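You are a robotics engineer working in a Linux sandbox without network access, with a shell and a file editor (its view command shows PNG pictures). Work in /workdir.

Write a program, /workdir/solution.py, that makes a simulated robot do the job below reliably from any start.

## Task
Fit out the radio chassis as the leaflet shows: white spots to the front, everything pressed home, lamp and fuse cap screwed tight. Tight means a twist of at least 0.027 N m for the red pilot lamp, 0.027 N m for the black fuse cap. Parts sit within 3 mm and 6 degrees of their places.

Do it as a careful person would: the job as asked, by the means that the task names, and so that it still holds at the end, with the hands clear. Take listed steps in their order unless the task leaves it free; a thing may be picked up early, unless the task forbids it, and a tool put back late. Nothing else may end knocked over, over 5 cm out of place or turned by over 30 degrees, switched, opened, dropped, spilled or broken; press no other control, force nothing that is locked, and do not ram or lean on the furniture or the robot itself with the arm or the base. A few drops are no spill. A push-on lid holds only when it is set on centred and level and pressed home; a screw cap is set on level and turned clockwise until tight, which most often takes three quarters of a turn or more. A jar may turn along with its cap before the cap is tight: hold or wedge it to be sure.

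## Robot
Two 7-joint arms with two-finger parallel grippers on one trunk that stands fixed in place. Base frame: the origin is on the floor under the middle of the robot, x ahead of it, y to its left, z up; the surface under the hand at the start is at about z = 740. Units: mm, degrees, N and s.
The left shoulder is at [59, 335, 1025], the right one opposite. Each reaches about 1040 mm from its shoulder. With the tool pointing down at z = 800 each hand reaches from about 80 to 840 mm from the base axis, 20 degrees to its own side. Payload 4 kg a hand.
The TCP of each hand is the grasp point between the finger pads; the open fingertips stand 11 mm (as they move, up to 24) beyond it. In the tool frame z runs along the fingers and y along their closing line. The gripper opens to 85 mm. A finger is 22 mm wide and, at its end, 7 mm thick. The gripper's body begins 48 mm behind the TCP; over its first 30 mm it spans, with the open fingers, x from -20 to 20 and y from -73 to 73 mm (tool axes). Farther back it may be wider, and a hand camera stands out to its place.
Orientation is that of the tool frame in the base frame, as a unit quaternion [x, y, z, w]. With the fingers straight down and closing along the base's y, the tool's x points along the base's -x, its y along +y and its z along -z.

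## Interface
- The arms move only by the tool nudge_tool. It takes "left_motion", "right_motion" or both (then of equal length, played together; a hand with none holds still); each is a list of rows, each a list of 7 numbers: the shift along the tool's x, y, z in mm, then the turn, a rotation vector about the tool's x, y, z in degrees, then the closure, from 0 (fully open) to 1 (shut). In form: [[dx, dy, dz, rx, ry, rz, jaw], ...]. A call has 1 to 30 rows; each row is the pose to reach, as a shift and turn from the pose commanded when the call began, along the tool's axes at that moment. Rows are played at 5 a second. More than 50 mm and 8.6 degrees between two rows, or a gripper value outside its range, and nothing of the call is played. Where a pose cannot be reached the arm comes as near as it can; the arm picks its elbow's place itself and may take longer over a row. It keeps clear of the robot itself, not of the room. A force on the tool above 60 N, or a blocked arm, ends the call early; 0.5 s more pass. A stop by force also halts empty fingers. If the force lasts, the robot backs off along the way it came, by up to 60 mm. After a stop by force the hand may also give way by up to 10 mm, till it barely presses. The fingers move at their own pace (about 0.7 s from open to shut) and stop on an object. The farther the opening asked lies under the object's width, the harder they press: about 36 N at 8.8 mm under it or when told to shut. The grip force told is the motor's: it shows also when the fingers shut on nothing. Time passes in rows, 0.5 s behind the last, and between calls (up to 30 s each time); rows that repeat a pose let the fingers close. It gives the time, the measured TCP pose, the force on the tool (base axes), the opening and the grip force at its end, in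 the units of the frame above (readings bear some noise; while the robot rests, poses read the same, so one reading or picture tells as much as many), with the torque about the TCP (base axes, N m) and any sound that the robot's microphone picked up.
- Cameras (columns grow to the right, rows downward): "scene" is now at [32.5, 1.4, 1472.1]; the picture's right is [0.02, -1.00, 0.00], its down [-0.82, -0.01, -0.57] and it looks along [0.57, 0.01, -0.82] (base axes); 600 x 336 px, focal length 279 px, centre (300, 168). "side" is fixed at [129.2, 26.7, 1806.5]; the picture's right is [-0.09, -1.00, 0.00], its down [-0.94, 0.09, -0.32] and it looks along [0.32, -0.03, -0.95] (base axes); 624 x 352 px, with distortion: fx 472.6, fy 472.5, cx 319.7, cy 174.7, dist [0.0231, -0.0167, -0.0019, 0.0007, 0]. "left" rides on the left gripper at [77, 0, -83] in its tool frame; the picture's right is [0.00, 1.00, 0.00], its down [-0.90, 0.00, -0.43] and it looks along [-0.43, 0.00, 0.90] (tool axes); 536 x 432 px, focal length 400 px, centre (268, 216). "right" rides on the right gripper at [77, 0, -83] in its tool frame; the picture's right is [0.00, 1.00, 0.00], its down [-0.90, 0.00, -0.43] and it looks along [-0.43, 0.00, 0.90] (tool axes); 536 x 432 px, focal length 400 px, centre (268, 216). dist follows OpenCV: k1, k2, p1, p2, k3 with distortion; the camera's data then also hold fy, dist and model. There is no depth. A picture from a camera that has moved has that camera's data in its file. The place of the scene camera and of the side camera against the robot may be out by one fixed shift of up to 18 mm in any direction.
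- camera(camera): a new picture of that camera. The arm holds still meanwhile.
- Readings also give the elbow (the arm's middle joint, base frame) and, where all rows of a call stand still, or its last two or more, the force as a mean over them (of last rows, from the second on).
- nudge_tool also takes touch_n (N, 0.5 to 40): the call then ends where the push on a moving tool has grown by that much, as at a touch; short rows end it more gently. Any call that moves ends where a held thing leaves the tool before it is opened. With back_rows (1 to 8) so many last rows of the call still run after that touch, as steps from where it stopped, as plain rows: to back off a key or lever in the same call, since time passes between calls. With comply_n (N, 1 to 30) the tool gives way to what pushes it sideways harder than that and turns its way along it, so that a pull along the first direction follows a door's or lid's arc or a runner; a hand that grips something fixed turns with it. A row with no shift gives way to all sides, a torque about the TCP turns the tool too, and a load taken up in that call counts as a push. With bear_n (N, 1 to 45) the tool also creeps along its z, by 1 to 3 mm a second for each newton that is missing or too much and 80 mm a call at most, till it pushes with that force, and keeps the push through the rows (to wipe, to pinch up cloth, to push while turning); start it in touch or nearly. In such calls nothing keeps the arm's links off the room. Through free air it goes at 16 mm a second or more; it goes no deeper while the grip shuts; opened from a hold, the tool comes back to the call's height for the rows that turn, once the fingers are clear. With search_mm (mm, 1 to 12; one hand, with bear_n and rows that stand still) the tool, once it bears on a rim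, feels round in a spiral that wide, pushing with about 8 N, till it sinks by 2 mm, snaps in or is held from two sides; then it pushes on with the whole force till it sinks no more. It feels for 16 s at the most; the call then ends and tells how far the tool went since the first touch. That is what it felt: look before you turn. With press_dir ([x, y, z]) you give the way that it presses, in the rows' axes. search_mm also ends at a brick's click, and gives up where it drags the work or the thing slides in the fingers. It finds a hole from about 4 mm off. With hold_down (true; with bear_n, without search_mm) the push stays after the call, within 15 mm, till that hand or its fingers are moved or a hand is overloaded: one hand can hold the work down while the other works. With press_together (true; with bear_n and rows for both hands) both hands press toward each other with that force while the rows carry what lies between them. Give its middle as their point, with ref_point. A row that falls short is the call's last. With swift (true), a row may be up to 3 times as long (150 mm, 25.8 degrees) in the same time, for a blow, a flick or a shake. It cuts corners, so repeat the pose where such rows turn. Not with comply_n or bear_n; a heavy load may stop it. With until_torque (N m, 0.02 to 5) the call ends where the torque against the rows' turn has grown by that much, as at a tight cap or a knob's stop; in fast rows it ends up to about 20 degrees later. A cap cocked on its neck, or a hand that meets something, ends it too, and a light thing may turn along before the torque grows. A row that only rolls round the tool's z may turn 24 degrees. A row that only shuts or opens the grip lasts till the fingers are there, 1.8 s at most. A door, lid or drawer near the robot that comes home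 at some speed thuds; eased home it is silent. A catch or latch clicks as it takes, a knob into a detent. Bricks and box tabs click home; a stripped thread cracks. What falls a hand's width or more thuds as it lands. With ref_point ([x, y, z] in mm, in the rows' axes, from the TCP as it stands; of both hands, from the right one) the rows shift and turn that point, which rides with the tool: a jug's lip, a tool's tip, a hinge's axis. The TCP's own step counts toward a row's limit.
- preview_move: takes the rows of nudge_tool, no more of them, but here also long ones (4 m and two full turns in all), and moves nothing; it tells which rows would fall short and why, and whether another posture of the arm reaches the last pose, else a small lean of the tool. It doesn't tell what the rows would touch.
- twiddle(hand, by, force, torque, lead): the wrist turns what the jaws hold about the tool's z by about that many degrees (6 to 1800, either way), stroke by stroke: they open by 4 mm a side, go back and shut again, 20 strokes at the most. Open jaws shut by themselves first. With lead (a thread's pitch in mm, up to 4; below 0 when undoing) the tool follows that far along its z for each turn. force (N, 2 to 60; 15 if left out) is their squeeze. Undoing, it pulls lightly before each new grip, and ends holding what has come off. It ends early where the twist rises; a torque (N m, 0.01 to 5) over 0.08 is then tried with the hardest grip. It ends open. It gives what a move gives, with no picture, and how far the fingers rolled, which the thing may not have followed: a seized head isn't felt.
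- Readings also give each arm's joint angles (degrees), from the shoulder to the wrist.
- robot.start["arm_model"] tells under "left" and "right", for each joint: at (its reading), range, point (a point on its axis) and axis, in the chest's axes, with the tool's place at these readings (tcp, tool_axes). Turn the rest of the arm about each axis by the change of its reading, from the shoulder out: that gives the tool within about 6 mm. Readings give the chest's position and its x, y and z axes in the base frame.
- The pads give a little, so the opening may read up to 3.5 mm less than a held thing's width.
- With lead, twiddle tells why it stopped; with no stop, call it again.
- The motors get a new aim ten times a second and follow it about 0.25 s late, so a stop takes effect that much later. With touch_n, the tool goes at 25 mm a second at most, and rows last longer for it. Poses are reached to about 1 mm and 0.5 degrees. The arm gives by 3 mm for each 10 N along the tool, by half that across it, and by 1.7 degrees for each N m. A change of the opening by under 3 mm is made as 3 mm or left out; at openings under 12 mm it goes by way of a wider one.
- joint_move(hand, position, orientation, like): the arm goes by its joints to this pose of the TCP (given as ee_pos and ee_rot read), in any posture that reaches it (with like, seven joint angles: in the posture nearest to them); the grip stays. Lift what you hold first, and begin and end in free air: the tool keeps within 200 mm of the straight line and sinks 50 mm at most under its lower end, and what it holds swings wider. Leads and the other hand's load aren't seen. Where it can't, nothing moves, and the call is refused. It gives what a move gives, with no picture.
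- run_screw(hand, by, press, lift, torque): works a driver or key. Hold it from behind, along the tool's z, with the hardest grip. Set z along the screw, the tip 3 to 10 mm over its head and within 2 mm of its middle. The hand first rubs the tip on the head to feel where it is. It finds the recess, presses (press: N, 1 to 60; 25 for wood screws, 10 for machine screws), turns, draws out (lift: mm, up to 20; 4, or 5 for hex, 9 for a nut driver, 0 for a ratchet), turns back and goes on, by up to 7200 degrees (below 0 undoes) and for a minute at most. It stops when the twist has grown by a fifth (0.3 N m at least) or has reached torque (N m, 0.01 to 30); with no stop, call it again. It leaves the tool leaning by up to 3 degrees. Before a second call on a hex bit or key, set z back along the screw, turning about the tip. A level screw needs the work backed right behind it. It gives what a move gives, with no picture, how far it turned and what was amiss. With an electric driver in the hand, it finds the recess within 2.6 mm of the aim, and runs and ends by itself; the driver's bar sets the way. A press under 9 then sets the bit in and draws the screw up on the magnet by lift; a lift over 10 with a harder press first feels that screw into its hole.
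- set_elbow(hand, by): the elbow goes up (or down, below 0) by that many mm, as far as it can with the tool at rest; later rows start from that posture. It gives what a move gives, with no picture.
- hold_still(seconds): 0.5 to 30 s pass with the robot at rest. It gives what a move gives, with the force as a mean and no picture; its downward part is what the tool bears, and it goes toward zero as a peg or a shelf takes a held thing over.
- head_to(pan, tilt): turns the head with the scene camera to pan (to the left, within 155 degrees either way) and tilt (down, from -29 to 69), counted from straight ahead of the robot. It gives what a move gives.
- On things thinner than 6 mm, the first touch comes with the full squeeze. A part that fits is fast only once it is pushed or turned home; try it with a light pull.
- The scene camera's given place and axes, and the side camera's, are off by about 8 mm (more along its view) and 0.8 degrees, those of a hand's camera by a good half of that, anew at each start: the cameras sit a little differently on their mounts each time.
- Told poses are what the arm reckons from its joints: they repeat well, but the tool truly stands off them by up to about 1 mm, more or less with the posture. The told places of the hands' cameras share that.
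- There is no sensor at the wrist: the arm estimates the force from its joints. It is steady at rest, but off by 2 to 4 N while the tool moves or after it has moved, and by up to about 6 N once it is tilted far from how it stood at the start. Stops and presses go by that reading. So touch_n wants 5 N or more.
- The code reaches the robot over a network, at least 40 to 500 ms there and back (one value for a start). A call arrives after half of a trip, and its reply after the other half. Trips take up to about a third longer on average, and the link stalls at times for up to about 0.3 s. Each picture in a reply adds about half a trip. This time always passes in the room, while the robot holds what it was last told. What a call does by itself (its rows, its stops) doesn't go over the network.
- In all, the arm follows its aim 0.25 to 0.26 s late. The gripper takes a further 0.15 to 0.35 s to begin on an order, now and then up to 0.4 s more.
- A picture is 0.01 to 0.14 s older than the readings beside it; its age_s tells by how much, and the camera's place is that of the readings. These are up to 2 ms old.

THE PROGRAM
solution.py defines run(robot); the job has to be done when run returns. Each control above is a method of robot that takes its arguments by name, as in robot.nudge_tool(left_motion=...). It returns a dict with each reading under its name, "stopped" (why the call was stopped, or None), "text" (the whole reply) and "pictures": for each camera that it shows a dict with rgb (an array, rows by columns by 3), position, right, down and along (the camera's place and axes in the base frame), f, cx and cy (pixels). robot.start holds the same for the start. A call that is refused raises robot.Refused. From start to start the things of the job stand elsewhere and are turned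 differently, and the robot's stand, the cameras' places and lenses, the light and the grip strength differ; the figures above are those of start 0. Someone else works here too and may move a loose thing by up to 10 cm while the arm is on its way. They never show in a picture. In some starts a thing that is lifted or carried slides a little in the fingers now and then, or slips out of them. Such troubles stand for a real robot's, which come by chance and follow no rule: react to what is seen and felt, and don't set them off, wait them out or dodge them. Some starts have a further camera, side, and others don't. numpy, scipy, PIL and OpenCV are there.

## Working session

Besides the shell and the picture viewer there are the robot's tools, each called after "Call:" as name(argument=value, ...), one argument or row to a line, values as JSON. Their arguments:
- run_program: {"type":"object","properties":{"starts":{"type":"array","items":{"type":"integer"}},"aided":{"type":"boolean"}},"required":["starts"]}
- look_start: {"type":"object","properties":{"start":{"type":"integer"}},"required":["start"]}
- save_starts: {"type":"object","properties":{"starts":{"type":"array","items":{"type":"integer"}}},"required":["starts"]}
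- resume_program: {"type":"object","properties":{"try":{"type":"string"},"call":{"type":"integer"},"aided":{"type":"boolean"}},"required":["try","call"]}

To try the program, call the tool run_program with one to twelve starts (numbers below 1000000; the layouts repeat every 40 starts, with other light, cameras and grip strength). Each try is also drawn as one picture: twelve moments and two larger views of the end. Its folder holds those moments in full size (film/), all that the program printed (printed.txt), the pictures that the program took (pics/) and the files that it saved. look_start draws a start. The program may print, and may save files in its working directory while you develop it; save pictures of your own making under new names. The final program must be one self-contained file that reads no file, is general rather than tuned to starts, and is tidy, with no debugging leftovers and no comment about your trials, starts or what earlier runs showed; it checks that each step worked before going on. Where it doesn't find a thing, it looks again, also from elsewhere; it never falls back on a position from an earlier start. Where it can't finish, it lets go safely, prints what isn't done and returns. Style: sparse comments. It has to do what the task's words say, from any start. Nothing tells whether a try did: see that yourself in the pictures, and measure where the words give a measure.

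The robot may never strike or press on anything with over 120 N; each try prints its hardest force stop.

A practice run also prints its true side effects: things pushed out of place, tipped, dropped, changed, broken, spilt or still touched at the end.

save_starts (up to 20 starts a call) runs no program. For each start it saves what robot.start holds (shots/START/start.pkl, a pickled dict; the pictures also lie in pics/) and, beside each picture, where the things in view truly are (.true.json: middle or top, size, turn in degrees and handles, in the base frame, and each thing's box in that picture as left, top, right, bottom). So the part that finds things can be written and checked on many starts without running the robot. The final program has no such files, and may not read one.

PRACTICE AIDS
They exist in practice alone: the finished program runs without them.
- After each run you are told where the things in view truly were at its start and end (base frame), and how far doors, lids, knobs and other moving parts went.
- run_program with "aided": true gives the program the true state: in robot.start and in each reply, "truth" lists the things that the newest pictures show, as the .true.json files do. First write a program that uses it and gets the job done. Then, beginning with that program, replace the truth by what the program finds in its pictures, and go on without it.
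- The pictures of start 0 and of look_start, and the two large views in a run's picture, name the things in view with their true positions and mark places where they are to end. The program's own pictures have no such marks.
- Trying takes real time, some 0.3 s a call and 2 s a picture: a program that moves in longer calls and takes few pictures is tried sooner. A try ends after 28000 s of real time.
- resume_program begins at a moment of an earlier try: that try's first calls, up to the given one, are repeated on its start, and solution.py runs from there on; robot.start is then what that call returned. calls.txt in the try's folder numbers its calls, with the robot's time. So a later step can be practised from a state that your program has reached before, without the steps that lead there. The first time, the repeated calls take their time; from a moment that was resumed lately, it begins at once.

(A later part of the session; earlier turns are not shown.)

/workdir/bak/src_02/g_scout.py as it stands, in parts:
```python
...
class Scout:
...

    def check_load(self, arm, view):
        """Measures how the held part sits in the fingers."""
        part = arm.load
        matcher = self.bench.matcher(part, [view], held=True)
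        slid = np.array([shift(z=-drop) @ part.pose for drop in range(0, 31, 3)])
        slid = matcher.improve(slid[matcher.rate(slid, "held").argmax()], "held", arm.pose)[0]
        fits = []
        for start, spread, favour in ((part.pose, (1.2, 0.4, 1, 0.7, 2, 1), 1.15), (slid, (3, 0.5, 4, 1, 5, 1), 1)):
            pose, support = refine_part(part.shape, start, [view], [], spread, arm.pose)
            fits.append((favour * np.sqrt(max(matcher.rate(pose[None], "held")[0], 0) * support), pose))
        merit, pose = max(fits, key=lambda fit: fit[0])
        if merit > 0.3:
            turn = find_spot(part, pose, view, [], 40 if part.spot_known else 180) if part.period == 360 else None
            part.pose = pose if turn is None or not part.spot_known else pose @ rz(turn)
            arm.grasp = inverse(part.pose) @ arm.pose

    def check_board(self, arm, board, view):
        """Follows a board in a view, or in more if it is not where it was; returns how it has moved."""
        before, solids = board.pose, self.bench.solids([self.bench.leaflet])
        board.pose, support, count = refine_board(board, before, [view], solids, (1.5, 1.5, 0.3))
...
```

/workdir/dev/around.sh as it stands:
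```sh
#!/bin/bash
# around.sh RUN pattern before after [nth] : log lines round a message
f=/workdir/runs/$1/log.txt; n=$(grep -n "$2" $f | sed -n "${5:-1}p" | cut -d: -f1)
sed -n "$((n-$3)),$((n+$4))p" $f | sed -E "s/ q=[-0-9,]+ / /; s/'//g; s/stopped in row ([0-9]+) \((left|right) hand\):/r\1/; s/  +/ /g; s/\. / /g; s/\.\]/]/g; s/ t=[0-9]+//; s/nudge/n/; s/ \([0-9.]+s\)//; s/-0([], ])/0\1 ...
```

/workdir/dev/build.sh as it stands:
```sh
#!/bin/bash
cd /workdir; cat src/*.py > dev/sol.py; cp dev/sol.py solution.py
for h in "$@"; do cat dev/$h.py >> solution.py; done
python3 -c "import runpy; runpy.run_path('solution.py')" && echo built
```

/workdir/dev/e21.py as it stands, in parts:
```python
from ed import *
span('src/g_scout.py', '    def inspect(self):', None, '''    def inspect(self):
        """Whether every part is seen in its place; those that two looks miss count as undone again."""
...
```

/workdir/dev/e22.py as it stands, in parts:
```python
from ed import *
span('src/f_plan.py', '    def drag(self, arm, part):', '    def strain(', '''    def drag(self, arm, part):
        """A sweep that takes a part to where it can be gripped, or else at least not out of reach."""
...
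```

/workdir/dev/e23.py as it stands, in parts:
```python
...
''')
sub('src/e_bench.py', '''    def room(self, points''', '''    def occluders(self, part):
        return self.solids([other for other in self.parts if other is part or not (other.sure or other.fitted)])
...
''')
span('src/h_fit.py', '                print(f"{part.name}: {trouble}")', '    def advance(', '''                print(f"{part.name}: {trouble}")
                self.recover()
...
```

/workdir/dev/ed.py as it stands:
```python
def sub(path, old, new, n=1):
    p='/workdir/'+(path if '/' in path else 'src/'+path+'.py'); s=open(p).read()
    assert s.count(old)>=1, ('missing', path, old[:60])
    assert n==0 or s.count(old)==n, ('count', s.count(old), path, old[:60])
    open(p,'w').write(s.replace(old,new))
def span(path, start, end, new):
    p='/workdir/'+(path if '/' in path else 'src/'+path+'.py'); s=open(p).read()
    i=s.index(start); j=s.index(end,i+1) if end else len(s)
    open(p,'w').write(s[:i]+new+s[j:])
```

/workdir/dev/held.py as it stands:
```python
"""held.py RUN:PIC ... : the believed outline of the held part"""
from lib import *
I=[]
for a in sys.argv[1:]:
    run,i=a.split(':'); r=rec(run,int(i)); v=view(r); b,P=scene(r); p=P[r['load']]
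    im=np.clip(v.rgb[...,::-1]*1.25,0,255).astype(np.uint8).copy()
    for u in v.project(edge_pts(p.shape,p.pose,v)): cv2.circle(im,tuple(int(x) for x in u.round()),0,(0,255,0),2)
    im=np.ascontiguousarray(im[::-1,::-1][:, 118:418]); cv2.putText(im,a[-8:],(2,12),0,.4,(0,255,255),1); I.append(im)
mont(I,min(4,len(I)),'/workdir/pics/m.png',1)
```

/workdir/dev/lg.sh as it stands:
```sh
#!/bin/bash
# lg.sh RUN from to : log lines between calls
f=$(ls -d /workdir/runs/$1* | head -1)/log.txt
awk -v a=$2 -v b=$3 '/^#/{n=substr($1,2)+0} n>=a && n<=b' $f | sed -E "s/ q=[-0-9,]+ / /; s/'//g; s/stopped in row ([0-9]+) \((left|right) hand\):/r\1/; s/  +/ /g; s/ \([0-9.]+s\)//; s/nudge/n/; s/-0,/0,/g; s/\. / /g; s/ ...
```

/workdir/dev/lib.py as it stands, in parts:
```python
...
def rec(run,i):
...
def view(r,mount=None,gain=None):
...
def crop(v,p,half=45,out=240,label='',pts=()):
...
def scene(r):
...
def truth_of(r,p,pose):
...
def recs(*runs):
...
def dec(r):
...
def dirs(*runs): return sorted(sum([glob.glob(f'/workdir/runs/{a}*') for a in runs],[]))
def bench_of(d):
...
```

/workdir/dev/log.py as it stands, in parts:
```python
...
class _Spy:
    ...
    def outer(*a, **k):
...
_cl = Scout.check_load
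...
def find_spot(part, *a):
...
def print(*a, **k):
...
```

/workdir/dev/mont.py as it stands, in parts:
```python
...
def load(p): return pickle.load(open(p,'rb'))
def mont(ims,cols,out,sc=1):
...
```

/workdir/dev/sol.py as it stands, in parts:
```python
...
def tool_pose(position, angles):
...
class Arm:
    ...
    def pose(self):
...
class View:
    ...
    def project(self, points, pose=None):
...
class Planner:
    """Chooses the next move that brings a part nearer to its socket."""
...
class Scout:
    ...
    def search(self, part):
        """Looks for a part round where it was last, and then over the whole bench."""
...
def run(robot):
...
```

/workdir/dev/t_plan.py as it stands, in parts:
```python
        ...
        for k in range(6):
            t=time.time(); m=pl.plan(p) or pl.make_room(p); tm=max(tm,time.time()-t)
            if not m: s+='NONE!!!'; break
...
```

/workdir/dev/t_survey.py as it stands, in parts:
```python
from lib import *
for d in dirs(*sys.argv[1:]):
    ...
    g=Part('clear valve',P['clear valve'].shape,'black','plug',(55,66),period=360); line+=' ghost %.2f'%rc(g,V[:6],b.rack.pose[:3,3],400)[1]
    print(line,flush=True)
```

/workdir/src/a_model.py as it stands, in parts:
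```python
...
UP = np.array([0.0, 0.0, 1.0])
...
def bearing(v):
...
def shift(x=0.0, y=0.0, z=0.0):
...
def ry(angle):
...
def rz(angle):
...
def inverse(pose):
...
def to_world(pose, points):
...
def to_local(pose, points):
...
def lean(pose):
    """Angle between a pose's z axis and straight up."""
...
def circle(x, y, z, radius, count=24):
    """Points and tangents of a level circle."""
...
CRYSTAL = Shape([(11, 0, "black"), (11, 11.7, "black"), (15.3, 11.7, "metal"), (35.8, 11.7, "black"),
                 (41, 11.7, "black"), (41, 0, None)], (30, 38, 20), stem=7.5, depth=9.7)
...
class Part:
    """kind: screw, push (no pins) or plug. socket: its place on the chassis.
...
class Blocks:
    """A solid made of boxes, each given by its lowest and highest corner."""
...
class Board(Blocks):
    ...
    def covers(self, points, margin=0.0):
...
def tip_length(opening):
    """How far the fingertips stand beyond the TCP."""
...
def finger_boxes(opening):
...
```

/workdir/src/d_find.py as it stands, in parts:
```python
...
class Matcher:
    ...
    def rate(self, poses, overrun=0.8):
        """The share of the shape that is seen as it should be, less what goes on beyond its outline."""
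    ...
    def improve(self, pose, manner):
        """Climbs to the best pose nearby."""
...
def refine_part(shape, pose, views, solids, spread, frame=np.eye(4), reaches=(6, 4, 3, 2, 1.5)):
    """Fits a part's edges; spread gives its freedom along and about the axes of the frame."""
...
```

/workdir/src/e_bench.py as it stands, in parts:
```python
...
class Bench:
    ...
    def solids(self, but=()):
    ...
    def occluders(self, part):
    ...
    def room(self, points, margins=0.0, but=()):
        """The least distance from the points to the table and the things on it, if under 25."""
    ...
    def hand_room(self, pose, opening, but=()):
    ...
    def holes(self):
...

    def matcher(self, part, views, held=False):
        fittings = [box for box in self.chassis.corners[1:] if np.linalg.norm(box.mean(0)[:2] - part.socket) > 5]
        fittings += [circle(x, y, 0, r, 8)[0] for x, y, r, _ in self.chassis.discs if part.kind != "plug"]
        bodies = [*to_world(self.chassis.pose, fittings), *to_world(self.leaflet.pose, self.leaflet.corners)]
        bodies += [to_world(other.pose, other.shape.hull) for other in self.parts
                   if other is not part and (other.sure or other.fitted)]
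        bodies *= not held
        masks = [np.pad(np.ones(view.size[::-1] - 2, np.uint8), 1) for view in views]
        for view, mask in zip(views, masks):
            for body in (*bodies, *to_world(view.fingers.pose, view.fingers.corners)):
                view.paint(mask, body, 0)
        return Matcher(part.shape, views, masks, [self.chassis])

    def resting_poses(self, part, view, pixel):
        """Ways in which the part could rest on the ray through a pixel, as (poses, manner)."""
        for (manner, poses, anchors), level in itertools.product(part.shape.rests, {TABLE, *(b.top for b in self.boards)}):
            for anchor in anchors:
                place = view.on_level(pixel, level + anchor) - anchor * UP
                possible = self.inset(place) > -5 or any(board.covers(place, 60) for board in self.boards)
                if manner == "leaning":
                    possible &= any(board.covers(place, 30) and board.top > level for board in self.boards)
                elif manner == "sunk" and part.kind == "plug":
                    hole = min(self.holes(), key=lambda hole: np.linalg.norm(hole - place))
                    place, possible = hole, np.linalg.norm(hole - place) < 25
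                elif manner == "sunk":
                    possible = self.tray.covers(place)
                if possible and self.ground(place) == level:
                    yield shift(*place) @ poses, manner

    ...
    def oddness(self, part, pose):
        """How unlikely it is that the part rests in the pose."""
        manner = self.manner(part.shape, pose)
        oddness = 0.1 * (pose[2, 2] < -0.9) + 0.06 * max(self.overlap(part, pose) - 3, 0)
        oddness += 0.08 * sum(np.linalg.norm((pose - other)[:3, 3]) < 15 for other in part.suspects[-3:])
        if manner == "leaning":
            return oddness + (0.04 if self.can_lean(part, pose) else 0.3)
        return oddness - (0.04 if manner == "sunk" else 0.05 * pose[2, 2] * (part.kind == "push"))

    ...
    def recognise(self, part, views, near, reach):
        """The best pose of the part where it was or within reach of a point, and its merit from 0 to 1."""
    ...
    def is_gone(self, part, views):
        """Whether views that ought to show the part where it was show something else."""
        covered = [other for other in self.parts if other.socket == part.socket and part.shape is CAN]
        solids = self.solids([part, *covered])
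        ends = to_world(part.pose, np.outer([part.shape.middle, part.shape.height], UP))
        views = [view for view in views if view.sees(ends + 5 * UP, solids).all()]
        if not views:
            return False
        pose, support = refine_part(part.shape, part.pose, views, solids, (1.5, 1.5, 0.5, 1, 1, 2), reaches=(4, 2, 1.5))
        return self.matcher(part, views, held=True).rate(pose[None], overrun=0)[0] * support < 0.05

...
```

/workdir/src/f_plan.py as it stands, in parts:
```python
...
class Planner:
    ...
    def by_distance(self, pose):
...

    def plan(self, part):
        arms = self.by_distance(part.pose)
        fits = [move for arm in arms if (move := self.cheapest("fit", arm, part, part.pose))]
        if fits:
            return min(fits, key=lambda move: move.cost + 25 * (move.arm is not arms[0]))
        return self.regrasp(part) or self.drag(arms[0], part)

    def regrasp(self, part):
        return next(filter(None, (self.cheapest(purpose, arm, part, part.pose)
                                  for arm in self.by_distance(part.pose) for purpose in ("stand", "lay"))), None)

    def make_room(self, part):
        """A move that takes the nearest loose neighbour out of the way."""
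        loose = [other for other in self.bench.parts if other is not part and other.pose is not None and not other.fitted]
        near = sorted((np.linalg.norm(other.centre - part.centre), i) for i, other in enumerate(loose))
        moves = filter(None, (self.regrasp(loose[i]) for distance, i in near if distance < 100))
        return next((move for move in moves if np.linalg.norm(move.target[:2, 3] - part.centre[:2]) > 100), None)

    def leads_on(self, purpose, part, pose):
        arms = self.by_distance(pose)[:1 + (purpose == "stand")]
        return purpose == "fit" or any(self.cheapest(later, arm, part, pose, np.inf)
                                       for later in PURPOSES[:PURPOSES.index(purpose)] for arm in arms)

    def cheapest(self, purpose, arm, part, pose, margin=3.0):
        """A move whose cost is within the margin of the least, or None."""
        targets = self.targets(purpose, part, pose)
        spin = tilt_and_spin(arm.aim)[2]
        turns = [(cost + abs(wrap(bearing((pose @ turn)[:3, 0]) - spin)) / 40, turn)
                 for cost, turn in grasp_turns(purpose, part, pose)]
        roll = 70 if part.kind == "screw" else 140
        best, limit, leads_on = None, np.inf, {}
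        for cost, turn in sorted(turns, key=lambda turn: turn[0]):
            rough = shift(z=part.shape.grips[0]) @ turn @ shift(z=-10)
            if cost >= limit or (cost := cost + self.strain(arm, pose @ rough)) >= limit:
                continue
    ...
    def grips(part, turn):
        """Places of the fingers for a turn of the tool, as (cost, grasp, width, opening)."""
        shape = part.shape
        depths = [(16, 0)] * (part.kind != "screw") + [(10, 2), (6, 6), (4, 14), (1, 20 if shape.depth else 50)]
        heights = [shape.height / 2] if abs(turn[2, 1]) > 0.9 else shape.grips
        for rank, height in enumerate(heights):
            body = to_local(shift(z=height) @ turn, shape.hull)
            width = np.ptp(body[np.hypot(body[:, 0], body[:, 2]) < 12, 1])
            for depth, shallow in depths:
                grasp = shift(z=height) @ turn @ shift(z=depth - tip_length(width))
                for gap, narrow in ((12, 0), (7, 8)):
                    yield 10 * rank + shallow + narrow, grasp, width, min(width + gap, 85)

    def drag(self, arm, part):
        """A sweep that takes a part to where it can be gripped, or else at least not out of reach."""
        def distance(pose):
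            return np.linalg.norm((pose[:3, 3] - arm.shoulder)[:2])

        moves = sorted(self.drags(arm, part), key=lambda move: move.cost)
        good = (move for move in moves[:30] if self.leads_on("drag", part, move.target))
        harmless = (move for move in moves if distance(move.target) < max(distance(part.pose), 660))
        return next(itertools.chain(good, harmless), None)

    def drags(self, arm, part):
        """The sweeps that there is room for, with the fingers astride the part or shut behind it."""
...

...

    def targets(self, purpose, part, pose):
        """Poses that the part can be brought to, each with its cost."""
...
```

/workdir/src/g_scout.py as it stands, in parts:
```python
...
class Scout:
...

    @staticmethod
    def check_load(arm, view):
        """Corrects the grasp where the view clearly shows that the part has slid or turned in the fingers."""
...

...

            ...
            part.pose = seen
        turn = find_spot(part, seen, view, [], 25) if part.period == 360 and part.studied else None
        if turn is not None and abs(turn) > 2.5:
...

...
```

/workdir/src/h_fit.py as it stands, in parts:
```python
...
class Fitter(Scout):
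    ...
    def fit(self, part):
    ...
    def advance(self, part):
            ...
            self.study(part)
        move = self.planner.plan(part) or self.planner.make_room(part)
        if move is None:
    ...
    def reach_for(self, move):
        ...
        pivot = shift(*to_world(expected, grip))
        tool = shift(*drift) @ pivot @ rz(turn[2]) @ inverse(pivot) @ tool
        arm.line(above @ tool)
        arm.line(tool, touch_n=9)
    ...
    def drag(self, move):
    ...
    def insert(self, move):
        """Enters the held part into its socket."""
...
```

```bash
cd /workdir/dev; sed -i "s/    print(line,flush=True)/    g=Part('crystal',CRYSTAL,'black','plug',(118,-66),period=180); line+=' %.2f'%rc(g,V[:6],b.rack.pose[:3,3],400)[1]; line=line[:4]+' '.join(f'{p.name[:4]}{M[p.name]*100:.0f}' for p in b.parts if M[p.name]<.6)+line[line.index(' ghost') if not re.search('[a-z]',line[:line.index(' ghost')]) else re.search('[a-z]',line).start()-1:]\n    print(line,flush=True)/; s/^from lib import \*/from lib import *\nimport re/" t_survey.py; (python3 t_survey.py 012 014 015 > /tmp/s1.txt 2>&1 &); python3 t_survey.py 017 018 > /tmp/s2.txt 2>&1; sleep 5; cat /tmp/s1.txt /tmp/s2.txt | sed 's/ghost/g/; s/0\././g' | tr '\n' '|'
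```

```text
t42 pilo0 fuse12 tuni0 volu19 tone19 capa22 crys31 blue34 yell44 gree41 can 18 can 18 can 18 clea42 grey10 gold58 red 571|t44 pilo0 fuse39 tuni0 volu11 tone11 crys45 yell54 can 12 can 12 can 12 clea45 grey501|t49 pilo0 fuse36 tuni0 volu44 tone10 capa59 crys58 blue56 gree56 can 23 can 23 can 23 clea42 red 591|t56 pilo0 fuse0 tuni0 volu45 tone0 can 12 can 12 can 12 clea52 grey60 gold55 red 593|t58 pilo18 fuse33 tuni0 volu0 tone0 capa40 crys31 blue53 yell56 gree37 can 41 can 13 can 13 clea50 grey26 gold40 red 491|t63 pilo8 fuse11 tuni0 tone0 crys49 yell55 gree52 can 16 can 16 can 16 clea39 grey49 gold54 red 563|t66 pilo0 fuse2 tuni0 volu25 tone25 capa49 crys11 blue56 yell51 gree54 can 13 can 13 can 13 clea23 grey5 gold45 red 541|t67 fuse52 tuni0 volu0 tone0 capa39 crys44 blue56 yell53 can 8 can 8 can 8 grey33 gold37 red 584|t70 pilo0 fuse48 tuni0 volu4 tone4 capa43 crys33 blue33 yell26 gree23 can 10 can 10 can 10 clea45 grey10 gold27 red 283|t73 pilo0 fuse43 tuni0 tone6 capa56 crys50 blue44 can 3 can 3 can 3 clea36 grey36 gold60 red 453|t76 pilo0 fuse26 tuni0 volu0 tone0 capa57 crys44 yell54 gree54 can 2 can 2 can 2 clea59 grey55 gold511|t79 pilo0 fuse54 tuni20 volu0 tone0 capa30 crys48 blue47 yell38 gree37 can 9 can 9 can 9 clea52 gold484|120 crys53 clea55 gold valve[3,0] g .29 .24|122 clea47 crystal[4,1] g .27 .28|123 clea60 crystal[3,9] g .33 .32|124 can 58 clea50 gold valve[3,0] g .18 .20|129 clea50 green coil[3,0] g .34 .32|133 pilo60 g .20 .17|142 can 58 clea52 pilot lamp[3,0] tone knob[3,0] yellow coil[3,1] green coil[3,1] g .27 .30|153 can 59 clea51 g .29 .22|156  blue coil[3,0] g .20 .31|166 can 59 g .28 .26|167 clea51 blue coil[3,1] g .21 .25|172 clea53 can over the yellow coil[3,0] g .28 .38|174 clea55 g .35 .27|176  tone knob[3,0] g .31 .27|182 clea52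 g .21 .35|183 clea46 capacitor[3,1] g .17 .34|184 crys60 clea45 crystal[5,15] g .29 .43|187 can 59 grey56 green coil[3,0] clear valve:CHANGED grey valve:CHANGED g .31 .26|190  g .22 .18|196  red valve[3,0] g .24 .35|199  g .21 .29|200 tuni53 clea58 g .31 .20|201 clea51 g .28 .28|202  g .36 .34|203 clea59 g .25 .27|205 clea54 g .31 .25|206 crys48 crystal[11,180] yellow coil[4,1] g .33 .36|208 clea47 g .25 .20|210 crys39 clea49 g .25 .34|211  capacitor[3,3] g .28 .31|214 clea53 g .30 .38|218  g .24 .23|227 can 58 g .24 .25|
```

```bash
cd /workdir; grep -n "^#20[5-9] " runs/018_start211/log.txt | cut -c1-150; grep -n "^ *20[7] \|^207" runs/018_start211/calls.txt | cut -c1-400; cd dev; python3 - <<'EOF'
from lib import *
import re
L=open('/workdir/runs/018_start211/log.txt').read(); i=int(re.search(r'#205 PIC(\d+)',L).group(1))
r=rec('018_start211',i); b,P=scene(r); v=view(r); p=P['crystal']
tool=tool_pose((587.1,243.8,779.1),(0,0,-10))
for s in b.solids():
    rm=b.hand_room(tool,53,[o for o in b.solids() if o is not s])
    if rm<15: print(getattr(s,'name','leaflet'),round(rm,1), round(b.hand_room(shift(z=-13)@tool,53,[o for o in b.solids() if o is not s]),1))
print(b.leaflet.pose[:3,3],bearing(b.leaflet.pose[:3,0]))
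im=np.clip(v.rgb[...,::-1]*1.2,0,255).astype(np.uint8).copy()
for box in Blocks(finger_boxes(53)[:4],tool).corners:
    for u in v.project(to_world(tool,box[box[:,2]>0])): cv2.circle(im,tuple(int(x) for x in u.round()),1,(0,255,0),-1)
mont([im],1,'/workdir/pics/m.png',1)
EOF
```

```text
268:#205 PIC44 left
270:#206 t=502 l nudge1  p=587.2,243.3,816.9 a=0,0,-10 w=53.1 F=-0,1,2 q=1,45,-14,85,13,51,-10   
271:#207 t=504 l nudge2 {'touch_n': 9} p=587.1,243.8,779.1 a=-0,0,-10 w=53.1 F=-1,2,2 q=2,49,-13,86,13,47,-10  stopped in row 2 (left hand): TOUCH 
273:#208 t=505 l nudge1  p=587.0,243.7,778.9 a=0,0,-10 w=63.2 F=0,0,1 q=2,49,-13,86,13,47,-10   
274:#209 t=507 l nudge3  p=587.0,243.7,829.2 a=0,0,-10 w=63.2 F=2,1,0 q=1,44,-14,85,12,53,-9   
207:207 504.1 s nudge_tool
rack -0.4 -0.4
crystal 5.6 5.4
grey valve 8.4 5.6
[646.98 -26.83 740.  ] -93.5
```

View /workdir/pics/m.png

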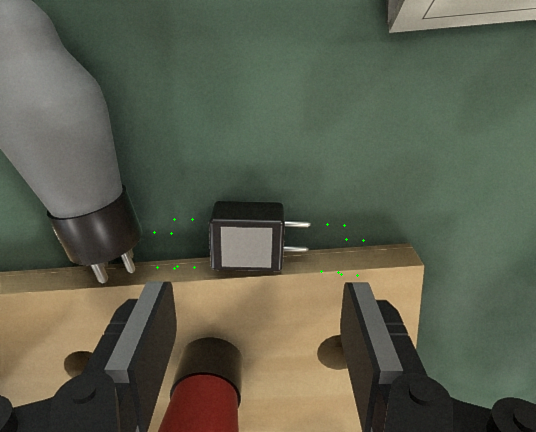

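```bash
cd /workdir && cat > dev/e24.py <<'EOF'
from ed import *
span('src/f_plan.py', '    def plan(self, part):', '    def leads_on(', '''    def plan(self, part):
        arms = self.by_distance(part.pose)
        fits = [move for arm in arms if (move := self.cheapest("fit", arm, part, part.pose))]
        if fits:
            return min(fits, key=lambda move: move.cost + 25 * (move.arm is not arms[0]))
        return self.regrasp(part) or next(self.ways_to_free(arms[0], part), None)

    def regrasp(self, part, clear_of=None):
        return next(filter(None, (self.cheapest(purpose, arm, part, part.pose, clear_of=clear_of)
                                  for arm in self.by_distance(part.pose) for purpose in ("stand", "lay"))), None)

    def ways_to_free(self, arm, part):
        """Moves for a part that can't be gripped: sweeps that free it, neighbours put aside, harmless sweeps."""
        def distance(pose):
            return np.linalg.norm((pose[:3, 3] - arm.shoulder)[:2])

        drags = sorted(self.drags(arm, part), key=lambda move: move.cost)
        yield from (move for move in drags[:30] if self.leads_on("drag", part, move.target))
        loose = [other for other in self.bench.parts if other is not part and other.sure and not other.fitted]
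        for other in sorted(loose, key=lambda other: other.distance(part.centre)):
            if other.distance(part.centre) < part.shape.height / 2 + 50 and (move := self.regrasp(other, part)):
                yield move
        yield from (move for move in drags if distance(move.target) < max(distance(part.pose), 660))

''')
span('src/f_plan.py', '    def drag(self, arm, part):', '    def drags(', '')
sub('src/f_plan.py', '''    def cheapest(self, purpose, arm, part, pose, margin=3.0):
        """A move whose cost is within the margin of the least, or None."""
        targets = self.targets(purpose, part, pose)
''', '''    def cheapest(self, purpose, arm, part, pose, margin=3.0, clear_of=None):
        """A move whose cost is within the margin of the least, or None."""
        targets = [(cost, target) for cost, target in self.targets(purpose, part, pose)
                   if not clear_of or clear_of.distance(to_world(target, part.shape.middle * UP)) > 110]
''')
sub('src/f_plan.py', '''        heights = [shape.height / 2] if abs(turn[2, 1]) > 0.9 else shape.grips
        for rank, height in enumerate(heights):
''', '''        endwise = abs(turn[2, 1]) > 0.9
        places = [(shape.height / 2, aside) for aside in (0, 2.5, -2.5)] if endwise else [(z, 0) for z in shape.grips]
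        for rank, (height, aside) in enumerate(places):
''')
sub('src/f_plan.py', 'turn @ shift(z=depth - tip_length(width))', 'turn @ shift(aside, 0, depth - tip_length(width))')
sub('src/f_plan.py', 'yield 10 * rank + shallow', 'yield (1 if endwise else 10) * rank + shallow')
sub('src/h_fit.py', 'self.planner.plan(part) or self.planner.make_room(part)', 'self.planner.plan(part)')
sub('src/h_fit.py', '''        tool = shift(*drift) @ pivot @ rz(turn[2]) @ inverse(pivot) @ tool
''', '''        tool = self.planner.roomiest(shift(*drift) @ pivot @ rz(turn[2]) @ inverse(pivot) @ tool, move)
''')
sub('src/f_plan.py', '''    def targets(self, purpose''', '''    def roomiest(self, tool, move):
        """The tool's pose, shifted and turned a little where that keeps the hand off things."""
        def moved(x):
            return shift(*tool[:3, 3] + [x[0], x[1], 0]) @ rz(1.5 * x[2]) @ shift(*-tool[:3, 3]) @ tool

        def merit(x):
            return min(self.bench.hand_room(moved(x), move.opening, [move.part]), 2.5) - 0.2 * np.linalg.norm(x)

        return tool if merit((0, 0, 0)) >= 2.5 else moved(max(itertools.product((0, 1.2, -1.2), repeat=3), key=merit))

    def targets(self, purpose''')
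sub('src/e_bench.py', '''        return oddness - (0.04 if manner == "sunk" else 0.05 * pose[2, 2] * (part.kind == "push"))''', '''        if manner == "sunk":
            return oddness - (0.12 if part.kind == "plug" else 0.04)
        return oddness - 0.05 * pose[2, 2] * (part.kind == "push")''')
EOF
python3 -c "
import sys; sys.path.insert(0,'dev'); exec(open('dev/e24.py').read())" && dev/build.sh log; cd dev; sed -i 's/pl.plan(p) or pl.make_room(p)/pl.plan(p)/' t_plan.py; (python3 t_survey.py 018 017_start18 > /tmp/s1.txt 2>&1 &) ; python3 t_plan.py 018_start211 018_start206 018_start218 015_start153; sleep 100; cat /tmp/s1.txt | sed 's/ghost/g/; s/0\././g' | tr '\n' '|'; cd ..; dev/around.sh 018_start205 "not in its socket" 16 0; grep -A40 "not in its socket" runs/018_start205/log.txt | grep "recognise\|plan\|!!" | cut -c1-150
```

```text
built
33: capac:S180F16 crysc:D53L66S172F6 greec:L16S230r9F8 goldv:S135F15 (26s)
6: crysc:D37L146S157F7 bluec:S165F16 yellc:S229r9F16 cleav:D37L86r24S238r17F48 goldv:S187r9F43 redv:D37L97r17S133F30 (466s)
11: capac:S263r17F7 crysc:L77S171F7 bluec:S152F10 cleav:S126F8 greyv:L18S139F18 (4s)
Still running in the background as job /tmp/bash_jobs.1000/65777f45bee7 (pid 8365).
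```

```bash
tail -n +5 /tmp/bash_jobs.1000/65777f45bee7/stdout; cd /workdir/dev; cat > /tmp/prof.py <<'EOF'
import sys; sys.path.insert(0,'/workdir/dev')
from lib import *
import cProfile,pstats
b,P=bench_of(dirs('015_start153')[0])
class R: start=pickle.load(open(f'/workdir/shots/33/start.pkl','rb'))
pl=Planner(b,(Arm(R,'left'),Arm(R,'right')))
cProfile.run("pl.plan(P['crystal'])",'/tmp/p.out'); pstats.Stats('/tmp/p.out').sort_stats('cumtime').print_stats(22)
EOF
python3 /tmp/prof.py | grep "sol.py" | awk '{print $1,$4,$6}' | sed 's/\/workdir.dev.sol.py//' | tr '\n' ';'
```

```text
18: crysc:D90L79S159F17 bluec:L26S257r17F7 yellc:S193F5 cleav:L14S141r9F41 (11s)
182  g .21 .43|183 clea54 capacitor[3,1] g .17 .42|184 crys60 clea53 crystal[5,15] g .29 .51|187 can 59 green coil[3,0] clear valve:CHANGED grey valve:CHANGED g .31 .26|200 tuni53 g .31 .20|201 clea59 g .28 .36|202  g .36 .42|203 clea59 g .25 .35|205  g .31 .33|206 crys50 yellow coil[4,1] g .33 .42|208 clea55 g .25 .20|210 crys47 clea57 g .25 .42|211  capacitor[3,3] g .28 .39|214  g .30 .38|218  g .24 .31|227 can 58 g .24 .31|#204 l n2 p=468.6,-118.5,872.6 a=0,1,0 w=24.0 F=0,2,1 
#205 PIC41 left
 load crystal foot moved [0 0 0] turned [0 0 0] err=[ 1.3 0.3 -21.2] tilt=0/1 yaw=-90/-90.0
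 board chassis [0.6 0.1] -0.03 support=0.74 n=50
#206 l n1 p=468.4,-118.4,872.1 a=0,1,0 w=24.0 F=0,2,0 
#207 l n1 {touch_n: 9} p=468.7,-118.7,858.1 a=0,1,0 w=24.0 F=0,1,1 
#208 l n1 p=466.0,-119.1,857.2 a=0,1,0 w=24.0 F=1,1,0 
#209 l n14 {touch_n: 13} p=466.2,-119.5,836.6 a=0,1,0 w=24.0 F=1,1,0 
#210 l n8 p=465.4,-117.2,831.6 a=0,1,0 w=24.0 F=-1,1,14 
#211 l n18 p=465.9,-117.6,831.7 a=0,1,0 w=24.0 F=0,-1,14 
#212 l n1 p=467.4,-117.7,832.2 a=0,2,0 w=24.0 F=0,1,1 
#213 l n1 p=467.4,-117.7,832.5 a=0,2,0 w=35.5 F=0,1,1 
#214 l n3 p=467.0,-117.8,883.0 a=0,2,0 w=35.5 F=0,0,1 
#215 l n1 p=465.8,-119.6,873.7 a=1,2,0 w=35.5 F=2,2,2 
#216 l n1 p=465.7,-119.6,874.1 a=0,2,0 w=0.0 F=2,2,1 
#217 l n11 {touch_n: 8} p=465.9,-118.9,841.1 a=1,2,0 w=0.0 F=0,0,0 
!! crystal: it is not in its socket
!! crystal: it is not in its socket
    recognise crystal n=3 merit=0.92 at=[ 473. -118.  804.] lean=90 err=[ 0.8  0.  -0.2] tilt=90/90 yaw=90/-89.0 (0.7s)
    recognise crystal n=2 merit=1.10 at=[ 473. -118.  804.] lean=90 err=[ 0.8  0.1 -0.1] tilt=90/90 yaw=91/-89.0 (0.5s)
    plan crystal LAY right cost=54 w=23/35 tips=[-0. -6. 21.] from [ 491. -118.  822.][ 0. -8.  1.] to [472. 239. 787.][ 6. -4. 60.] (2.3s)
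    recognise crystal n=1 merit=0.93 at=[ 471. -118.  801.] lean=93 err=[-2.   0.1 -4.6] tilt=93/90 yaw=90/-89.0 (0.3s)
1 30.659 :1296(plan);2 27.739 :1307(ways_to_free);25608 26.058 :1035(room);22347 25.262 :1414(crowding);22607 24.913 :1046(hand_room);39/36 15.442 :1325(cheapest);17 15.216 :1372(drags);2 12.523 :1313(<genexpr>);13/10 12.523 :1320(leads_on);45/40 12.523 :1322(<genexpr>);20100 11.788 :1394(<genexpr>);48853 7.487 :327(distance);216413 6.744 :94(box_distance);
```

```bash
cd /workdir; dev/lg.sh 018_start205 186 203 | cut -c1-140; cd dev; python3 - <<'EOF'
from lib import *
I=[]
for i in (39,40,41):
    r=rec('018_start205',i); b,P=scene(r); I.append(crop(view(r),P['crystal'].centre,70,240,str(i)))
mont(I,3,'/workdir/pics/m.png',1)
EOF
```

```text
#186 t=517 l n3 p=509.0,485.2,800.7 a=-57,1,-92 w=24.0 F=0,0,2 
#187 t=522 l n21 p=577.2,433.1,822.6 a=-55,1,72 w=24.0 F=0,2,1 
#188 t=524 l n2 p=584.1,427.7,821.8 a=-55,1,88 w=24.0 F=1,1,1 
#189 PIC38 left
 load crystal foot moved [0 0 0] turned [0 0 0] err=[-0.2 1.3 -0.5] tilt=0/5 yaw=-0/-2.0
 board rack [-0.4 -0.3] -0.03 support=0.96 n=137
#190 t=525 l n1 p=584.0,427.5,821.8 a=-55,1,88 w=24.0 F=1,2,1 
#191 t=526 l n1 {touch_n: 9} p=583.3,428.4,809.8 a=-55,1,88 w=24.0 F=1,1,1 
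#192 t=527 l n1 p=583.3,427.4,810.1 a=-55,1,88 w=24.0 F=1,1,0 
#193 t=532 l n16 {touch_n: 8} p=584.0,427.8,791.8 a=-55,1,88 w=24.0 F=2,1,2 r16 TOUCH 
#194 t=533 l n1 p=584.0,427.8,791.8 a=-55,1,88 w=35.5 F=2,1,1 
#195 t=534 l n3 p=583.2,427.9,841.6 a=-55,1,88 w=35.5 F=0,0,2 
 plan crystal FIT left cost=4 w=23/35 tips=[ 0 -0 14] from [583 409 786][-0 -0 90] to [ 467 -119 821][-0 0 -0]
#196 t=537 l n11 p=583.7,409.2,835.9 a=0,0,90 w=35.5 F=0,2,2 
#197 PIC39 left
 recognise crystal n=1 merit=0.79 at=[584 408 748] lean=0 err=[0.5 0.4 0.5] tilt=0/0 yaw=-1/-1.0
#198 t=539 l n1 p=584.7,408.5,835.9 a=0,0,89 w=35.5 F=0,2,1 
#199 t=542 l n2 {touch_n: 9} p=584.2,408.8,785.6 a=0,0,89 w=35.5 F=1,1,0 
#200 t=543 l n1 p=584.2,408.8,785.7 a=0,0,89 w=24.0 F=1,1,1 
#201 t=545 l n3 p=584.4,408.4,821.0 a=0,0,89 w=24.0 F=1,0,0 
#202 t=549 l n19 p=469.1,-119.6,851.0 a=0,0,0 w=24.0 F=0,0,1 
#203 PIC40 left
 load crystal foot moved [ 0.7 0.1 21.6] turned [0 0.4 0 ] err=[ 1.1 -0.7 -20.8] tilt=0/0 yaw=-90/-90.0
 board chassis [-0.1 -0.3] -0.08 support=0.82 n=38
```

View /workdir/pics/m.png

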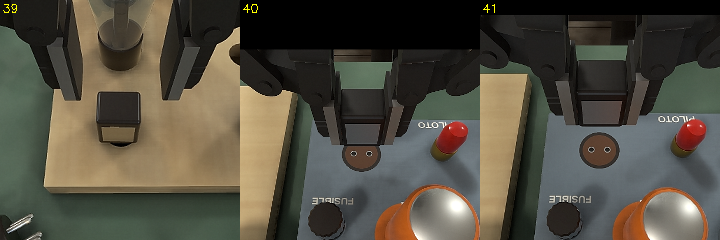

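```bash
cd /workdir/dev; cat > t_load2.py <<'EOF'
from lib import *
n=0
for r in recs(*sys.argv[1:]):
    if not r.get('load'): continue
    v=dec(r); b,P=scene(r); part=P[r['load']]; pose=r['pose']; n+=1
    plumb = pose @ ry(bearing(-pose[2, 2::-2]))
    still = refine_part(part.shape, part.pose, [v], [], (0.5, 0.3, 0.8, 0.3, 0.5, 0.5), plumb, (4, 3, 2, 1.5))
    fits = [refine_part(part.shape, shift(z=-drop) @ part.pose, [v], [], (1, 0.3, 4, 0.3, 3, 1), plumb,(10, 7, 5, 3, 2, 1.5)) for drop in (0, 4, 8, 13, 19, 26)]
    slide=lambda p:np.linalg.norm((p-part.pose)[:3,3])
    seen,s=max(still,*fits,key=lambda f:f[1]-slide(f[0])/200)
    acc=slide(seen)>2.5 and s>max(still[1]+.12,.38)
    t=truth_of(r,part,part.pose); e=lambda p: np.linalg.norm(to_world(p,UP*part.shape.height/2)-t['centre']) if t else np.nan
    if acc or 3.5<e(part.pose)<40:
        m=b.matcher(part,[v],held=True); m.solids=[]
        r0,r1=m.rate(np.array([still[0],seen]),0)
        print(r['id'][4:],part.name[:9],'ACC' if acc else 'no',f'slide {slide(seen):.1f} err {e(part.pose):.1f}>{e(seen):.1f} sup {still[1]:.2f}>{s:.2f} rate {r0:.2f}>{r1:.2f}'.replace('0.','.'),flush=True)
print(n)
EOF
(python3 t_load2.py 017 > /tmp/l1.txt &); python3 t_load2.py 018 015; sleep 3; cat /tmp/l1.txt
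```

```text
124.075 gold valv ACC slide 4.5 err 2.6>2.7 sup .35>.58 rate .00>.03
129.048 crystal ACC slide 3.7 err 2.1>2.8 sup .57>1.00 rate .59>.59
129.054 blue coil ACC slide 4.3 err .3>2.6 sup .72>.98 rate .45>.45
133.051 crystal ACC slide 4.7 err 4.0>1.8 sup .19>.60 rate .31>.40
133.069 yellow co no slide .9 err 5.1>1.2 sup .27>.69 rate .33>.49
133.070 yellow co no slide 1.5 err 3.5>.6 sup .29>.62 rate .28>.44
133.077 yellow co ACC slide 13.8 err 8.1>8.0 sup .16>.40 rate .20>.55
133.078 yellow co no slide .2 err 9.1>9.0 sup .35>.35 rate .55>.55
133.107 clear val ACC slide 4.7 err nan>nan sup .41>.60 rate .23>.26
153.089 gold valv ACC slide 2.8 err 1.8>1.2 sup .43>.61 rate .31>.31
156.057 crystal no slide 1.2 err 4.3>1.3 sup .13>.60 rate .34>.32
200.047 blue coil ACC slide 2.5 err .8>1.9 sup .48>.76 rate .55>.57
200.067 can over  ACC slide 8.1 err 8.4>.5 sup .24>.83 rate .22>.37
201.080 yellow co ACC slide 3.0 err .7>1.5 sup .50>.74 rate .36>.37
202.078 gold valv ACC slide 3.1 err 1.0>3.3 sup .63>.75 rate .18>.18
202.086 red valve ACC slide 2.8 err 1.4>1.3 sup .54>.70 rate .34>.34
203.062 green coi ACC slide 2.9 err 2.4>.5 sup .47>.63 rate .34>.36
203.066 can over  ACC slide 3.0 err 3.2>.6 sup .25>.75 rate .32>.38
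203.073 clear val ACC slide 3.2 err nan>nan sup .37>.57 rate .41>.38
205.040 crystal ACC slide 21.6 err 1.2>2.9 sup .32>.46 rate .40>.36
205.041 crystal no slide 3.7 err 21.3>24.8 sup .31>.34 rate .22>.22
205.048 crystal no slide .6 err 4.3>4.1 sup .58>.59 rate .46>.45
205.064 crystal ACC slide 2.7 err 1.3>3.2 sup .46>.64 rate .26>.26
205.101 gold valv no slide .8 err 16.3>15.0 sup .08>.19 rate -.08>-.08
205.102 gold valv ACC slide 9.8 err 13.3>6.0 sup .04>.39 rate .07>.16
205.103 gold valv no slide 2.2 err 6.5>5.9 sup .31>.41 rate .18>.19
206.042 blue coil ACC slide 4.1 err 2.9>1.7 sup .84>.97 rate .44>.45
206.154 clear val ACC slide 3.3 err nan>nan sup .38>.58 rate .49>.48
206.158 clear val ACC slide 2.7 err nan>nan sup .38>.54 rate .51>.51
208.052 blue coil ACC slide 4.3 err 1.0>4.1 sup .60>.98 rate .46>.48
208.086 clear val ACC slide 3.7 err nan>nan sup .48>.65 rate .53>.52
208.090 grey valv ACC slide 2.9 err nan>nan sup .31>.52 rate .20>.22
211.040 capacitor ACC slide 1.7 err 1.2>.5 sup .27>.63 rate .32>.48
214.042 crystal ACC slide 3.6 err 2.2>2.7 sup .48>.94 rate .58>.58
218.079 clear val ACC slide 7.4 err nan>nan sup .36>.55 rate .16>.19
227.058 green coi ACC slide 2.7 err 4.3>3.7 sup .34>.57 rate .18>.20
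227.114 gold valv no slide .7 err 4.5>4.7 sup .66>.66 rate .10>.10
378
166.070 can over  ACC slide 2.6 err 2.7>.9 sup .25>.74 rate .34>.39
167.046 crystal ACC slide 3.0 err 1.7>2.8 sup .55>1.00 rate .59>.59
172.050 crystal no slide .4 err 3.6>3.7 sup .37>.37 rate .48>.48
172.075 clear val ACC slide 5.3 err nan>nan sup .37>.51 rate .43>.44
176.054 yellow co ACC slide 2.5 err 2.5>1.1 sup .39>.70 rate .36>.40
176.057 green coi ACC slide 2.8 err 3.6>1.4 sup .14>.43 rate .37>.48
176.067 clear val ACC slide 9.0 err nan>nan sup .27>.43 rate .36>.38
182.088 green coi no slide .3 err 7.5>7.5 sup .53>.53 rate .22>.22
182.107 grey valv ACC slide 3.7 err nan>nan sup .27>.47 rate .43>.44
184.086 grey valv ACC slide 2.7 err nan>nan sup .39>.51 rate .40>.41
184.094 gold valv ACC slide 3.5 err 1.9>.7 sup .45>.59 rate .32>.32
184.117 red valve ACC slide 11.1 err 3.2>.4 sup .23>.56 rate .60>.63
184.125 red valve ACC slide 3.6 err 2.2>2.5 sup .19>.45 rate .35>.36
187.085 grey valv ACC slide 2.7 err nan>nan sup .30>.51 rate .25>.24
190.047 blue coil ACC slide 3.2 err 2.8>.5 sup .45>.64 rate .49>.54
190.060 can over  ACC slide 4.9 err 5.0>.6 sup .30>.71 rate .34>.45
190.072 clear val ACC slide 2.6 err nan>nan sup .42>.65 rate .38>.36
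196.042 crystal ACC slide 12.9 err 1.9>11.0 sup .18>.43 rate .46>.44
196.043 crystal no slide 2.8 err 11.1>12.6 sup .31>.42 rate .46>.38
196.079 clear val ACC slide 11.4 err nan>nan sup .41>.61 rate .10>.08
196.080 clear val ACC slide 5.5 err nan>nan sup .38>.60 rate .07>.06
196.087 clear val ACC slide 3.2 err nan>nan sup .43>.64 rate .48>.48
199.023 pilot lam ACC slide 3.8 err .5>3.6 sup .22>.49 rate .29>.22
199.045 crystal no slide 4.0 err 3.6>1.8 sup .57>.66 rate .32>.45
199.085 grey valv ACC slide 4.2 err nan>nan sup .42>.59 rate .16>.17
199.086 grey valv ACC slide 5.0 err nan>nan sup .56>.69 rate .18>.17
287
```

```bash
cd /workdir && cat > dev/e25.py <<'EOF'
from ed import *
span('src/g_scout.py', '    @staticmethod\n    def check_load', '        turn = find_spot(part, seen', '''    def check_load(self, arm, view):
        """Corrects the grasp where the view clearly shows that the part has slid or turned in the fingers."""
        part = arm.load
        matcher, ends = self.bench.matcher(part, [view], masked=False), np.outer([0, part.shape.middle], UP)
        plumb = arm.pose @ ry(bearing(-arm.pose[2, 2::-2]))
        still = refine_part(part.shape, part.pose, [view], [], (0.5, 0.3, 0.8, 0.3, 0.5, 0.5), plumb, (4, 3, 2, 1.5))
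        fits = [refine_part(part.shape, shift(z=-drop) @ part.pose, [view], [], (1, 0.3, 4, 0.3, 3, 1), plumb,
                            (10, 7, 5, 3, 2, 1.5)) for drop in (0, 4, 8, 13, 19, 26)]

        def slide(pose):
            return np.linalg.norm(to_world(pose, ends) - to_world(part.pose, ends), axis=1).max()

        def colours_agree(fit):
            return np.diff(matcher.rate(np.array([still[0], fit[0]]), overrun=0))[0] > (slide(fit[0]) - 5) / 250

        seen, support = max([still, *filter(colours_agree, fits)], key=lambda fit: fit[1] - slide(fit[0]) / 200)
        if slide(seen) > 2.5 and support > max(still[1] + 0.12, 0.38):
            part.pose = seen
''')
sub('src/e_bench.py', 'def matcher(self, part, views, held=False):', 'def matcher(self, part, views, masked=True):')
sub('src/e_bench.py', 'bodies *= not held', 'bodies *= masked')
sub('src/e_bench.py', 'views, held=True)', 'views, masked=False)')
EOF
python3 -c "
import sys; sys.path.insert(0,'dev'); exec(open('dev/e25.py').read())"; grep -n "check_load" -B1 -A6 dev/log.py | cut -c1-200; sed -i 's/held=True/masked=False/' dev/t_*.py; dev/build.sh; cat > /tmp/gh.py <<'EOF'
import sys; sys.path.insert(0,'/workdir/dev')
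from lib import *
for d in dirs('018_start210','018_start206','017_start166','017_start184','017_start182','018_start200','018_start202'):
    b,P=bench_of(d); V=[view(rec(d,i)) for i in range(7,13)]; p=P['crystal']; p.sure=False; out=[]
    if '210' in d: P['clear valve'].pose=shift(*b.holes()[5]-13*UP); P['clear valve'].sure=True
    m=b.matcher(p,V)
    for h in b.holes():
        if b.room([h+26*UP],but=[p])<15: continue
        ps=np.array([shift(*h-11*UP)@rz(a) for a in range(0,180,15)]); q=m.improve(ps[m.rate(ps).argmax()],'sunk')[0]
        q,s=refine_part(p.shape,q,V,b.occluders(p),(2,2,.3,.6,.6,4)); out.append('%.0f/%.0f'%(m.rate(q[None])[0]*100,s*100))
    p.sure=True; g=Part('crystal',CRYSTAL,'black','plug',(118,-66),period=180); q,me=b.recognise(g,V,b.rack.pose[:3,3],400)
    print(d[-3:],*out,'| ghost',round(me,2),to_local(b.rack.pose,q[:3,3]).round(),round(lean(q)))
EOF
python3 /tmp/gh.py
```

```text
73-_hook(Scout, "survey", _bench)
74:_cl = Scout.check_load
75:def _check_load(s, arm, view):
76-    before = arm.load.pose; r = _cl(arm, view); p = arm.load
77-    d = (p.pose - before)[:3, 3] @ arm.pose[:3, :3]; t = Rotation.from_matrix((p.pose @ inverse(before))[:3, :3]).as_rotvec(degrees=True) @ arm.pose[:3, :3]
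78-    _note("    load", p.name, "foot moved", d.round(1), "turned", t.round(1), _err(p, p.pose)); return r
79:Scout.check_load = _check_load
80-_rb, _fs = refine_board, find_spot
81-def refine_board(board, pose, *a):
82-    r = _rb(board, pose, *a); d = inverse(pose) @ r[0]
83-    _note("    board", board.name, d[:2, 3].round(1), round(bearing(d[:, 0]), 2), f"support={r[1]:.2f} n={r[2]}"); return r
84-def find_spot(part, *a):
85-    r = _fs(part, *a); _note("    spot", part.name, r if r is None else round(r, 1)); return r
built
166 -67/18 -64/13 -68/20 -69/18 -72/19 60/78 | ghost 0.26 [ 124. -214.  -19.] 0
182 -64/17 -63/18 -68/16 -74/12 | ghost 0.43 [ 108. -210.  -30.] 0
184 -77/20 -69/14 -67/15 -76/15 -72/19 -72/9 | ghost 0.51 [ 119. -212.  -30.] 0
200 -64/20 -60/19 -63/18 -70/18 58/82 | ghost 0.2 [-203.  -78.  -19.] 0
202 -57/23 -65/23 -60/19 -61/20 -68/18 | ghost 0.42 [ 105. -217.  -30.] 0
206 -68/12 -66/18 -67/17 -70/18 -72/16 45/33 | ghost 0.42 [ 126. -214.  -30.] 0
210 -66/19 -63/18 -60/17 16/76 -67/8 | ghost 0.47 [-89.  91. -11.] 0
```

```bash
cd /workdir && python3 - <<'EOF'
import sys; sys.path.insert(0,'dev')
from ed import *
sub('src/e_bench.py', '''        if manner == "sunk":
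            return oddness - (0.12 if part.kind == "plug" else 0.04)
''', '''        if manner == "sunk" and part.kind == "plug" and not self.chassis.covers(pose[:3, 3]):
            return oddness + (-0.15 if np.hypot(*(self.holes() - pose[:3, 3]).T[:2]).min() < 6 else 0.3)
        if manner == "sunk":
            return oddness - 0.04
''')
sub('dev/log.py','r = _cl(arm, view)','r = _cl(s, arm, view)')
EOF
dev/build.sh log; dev/around.sh 018_start202 "did not close on" 6 0;  grep -A25 "did not close on" runs/018_start202/log.txt | grep "recognise\|plan\|!!" | cut -c1-150; grep -B22 "gold valve: it did not" runs/018_start205/log.txt | grep -v "nudge[0-9]*  p\|board" | sed -E "s/ q=[-0-9,]+ / /" | cut -c1-150;  cd dev; python3 held.py 018_start205:101 018_start205:102 018_start205:103
```

```text
built
#110 r n5 p=476.3,-246.4,836.1 a=0,0,41 w=37.9 F=-1,0,-1 
#111 PIC28 right
 recognise volume knob n=1 merit=0.83 at=[ 476 -248 759] lean=0 err=[-1.2 -0.7 0 ] tilt=0/0 yaw=-16/-84.0
#112 r n1 p=475.9,-247.5,835.9 a=0,0,41 w=37.9 F=-1,1,-1 
#113 r n2 {touch_n: 9} p=475.7,-247.2,784.9 a=0,0,41 w=37.9 F=0,1,2 
#114 r n1 p=475.5,-247.4,785.5 a=0,0,41 w=0.0 F=0,1,2 
!! volume knob: the fingers did not close on it
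!! volume knob: the fingers did not close on it
    recognise volume knob n=3 merit=0.68 at=[ 470. -325.  759.] lean=0 err=[ 0.1 -1.1  0.1] tilt=0/0 yaw=171/-125.0 (0.3s)
    plan volume knob FIT right cost=9 w=25/37 tips=[-0.  0.  3.] from [ 470. -325.  786.][   0.    0. -139.] to [ 471. -104.  825.][   0.    0. -103.]
    recognise volume knob n=1 merit=0.91 at=[ 471. -324.  759.] lean=0 err=[ 0.7  0.  -0. ] tilt=0/0 yaw=-17/-125.0 (0.1s)
#536 PIC98 left
#539 PIC99 left
    recognise gold valve n=2 merit=1.24 at=[631. 465. 754.] lean=88 err=[ 0.7  0.9 -0.3] tilt=88/88 yaw=119/125.0 (0.2s)
    plan gold valve LAY left cost=16 w=33/45 tips=[  0. -10.  66.] from [688. 498. 770.][ 1. -1. 30.] to [528. 376. 789.][ 1. -2. 20.] (0.3s)
#541 t=1280 l joint0  p=688.3,498.0,820.2 a=1,-1,29 w=45.1 F=-0,1,2   
#542 PIC100 left
    recognise gold valve n=1 merit=0.89 at=[630. 465. 754.] lean=88 err=[-0.3  0.4 -0.3] tilt=88/88 yaw=120/125.0 (0.1s)
#544 t=1285 l nudge2 {'touch_n': 9} p=687.0,497.6,768.9 a=1,-1,29 w=45.1 F=0,3,1   
#548 PIC101 left
    load gold valve foot moved [0. 0. 0.] turned [0. 0. 0.] err=[-5.6 -3.2 15. ] tilt=88/60 yaw=110/176.0
#549 t=1293 l nudge1 {'touch_n': 9} p=532.3,377.0,814.0 a=1,-3,20 w=32.0 F=2,-0,1  stopped in row 1 (left hand): TOUCH 
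!! gold valve: it did not go all the way down
```

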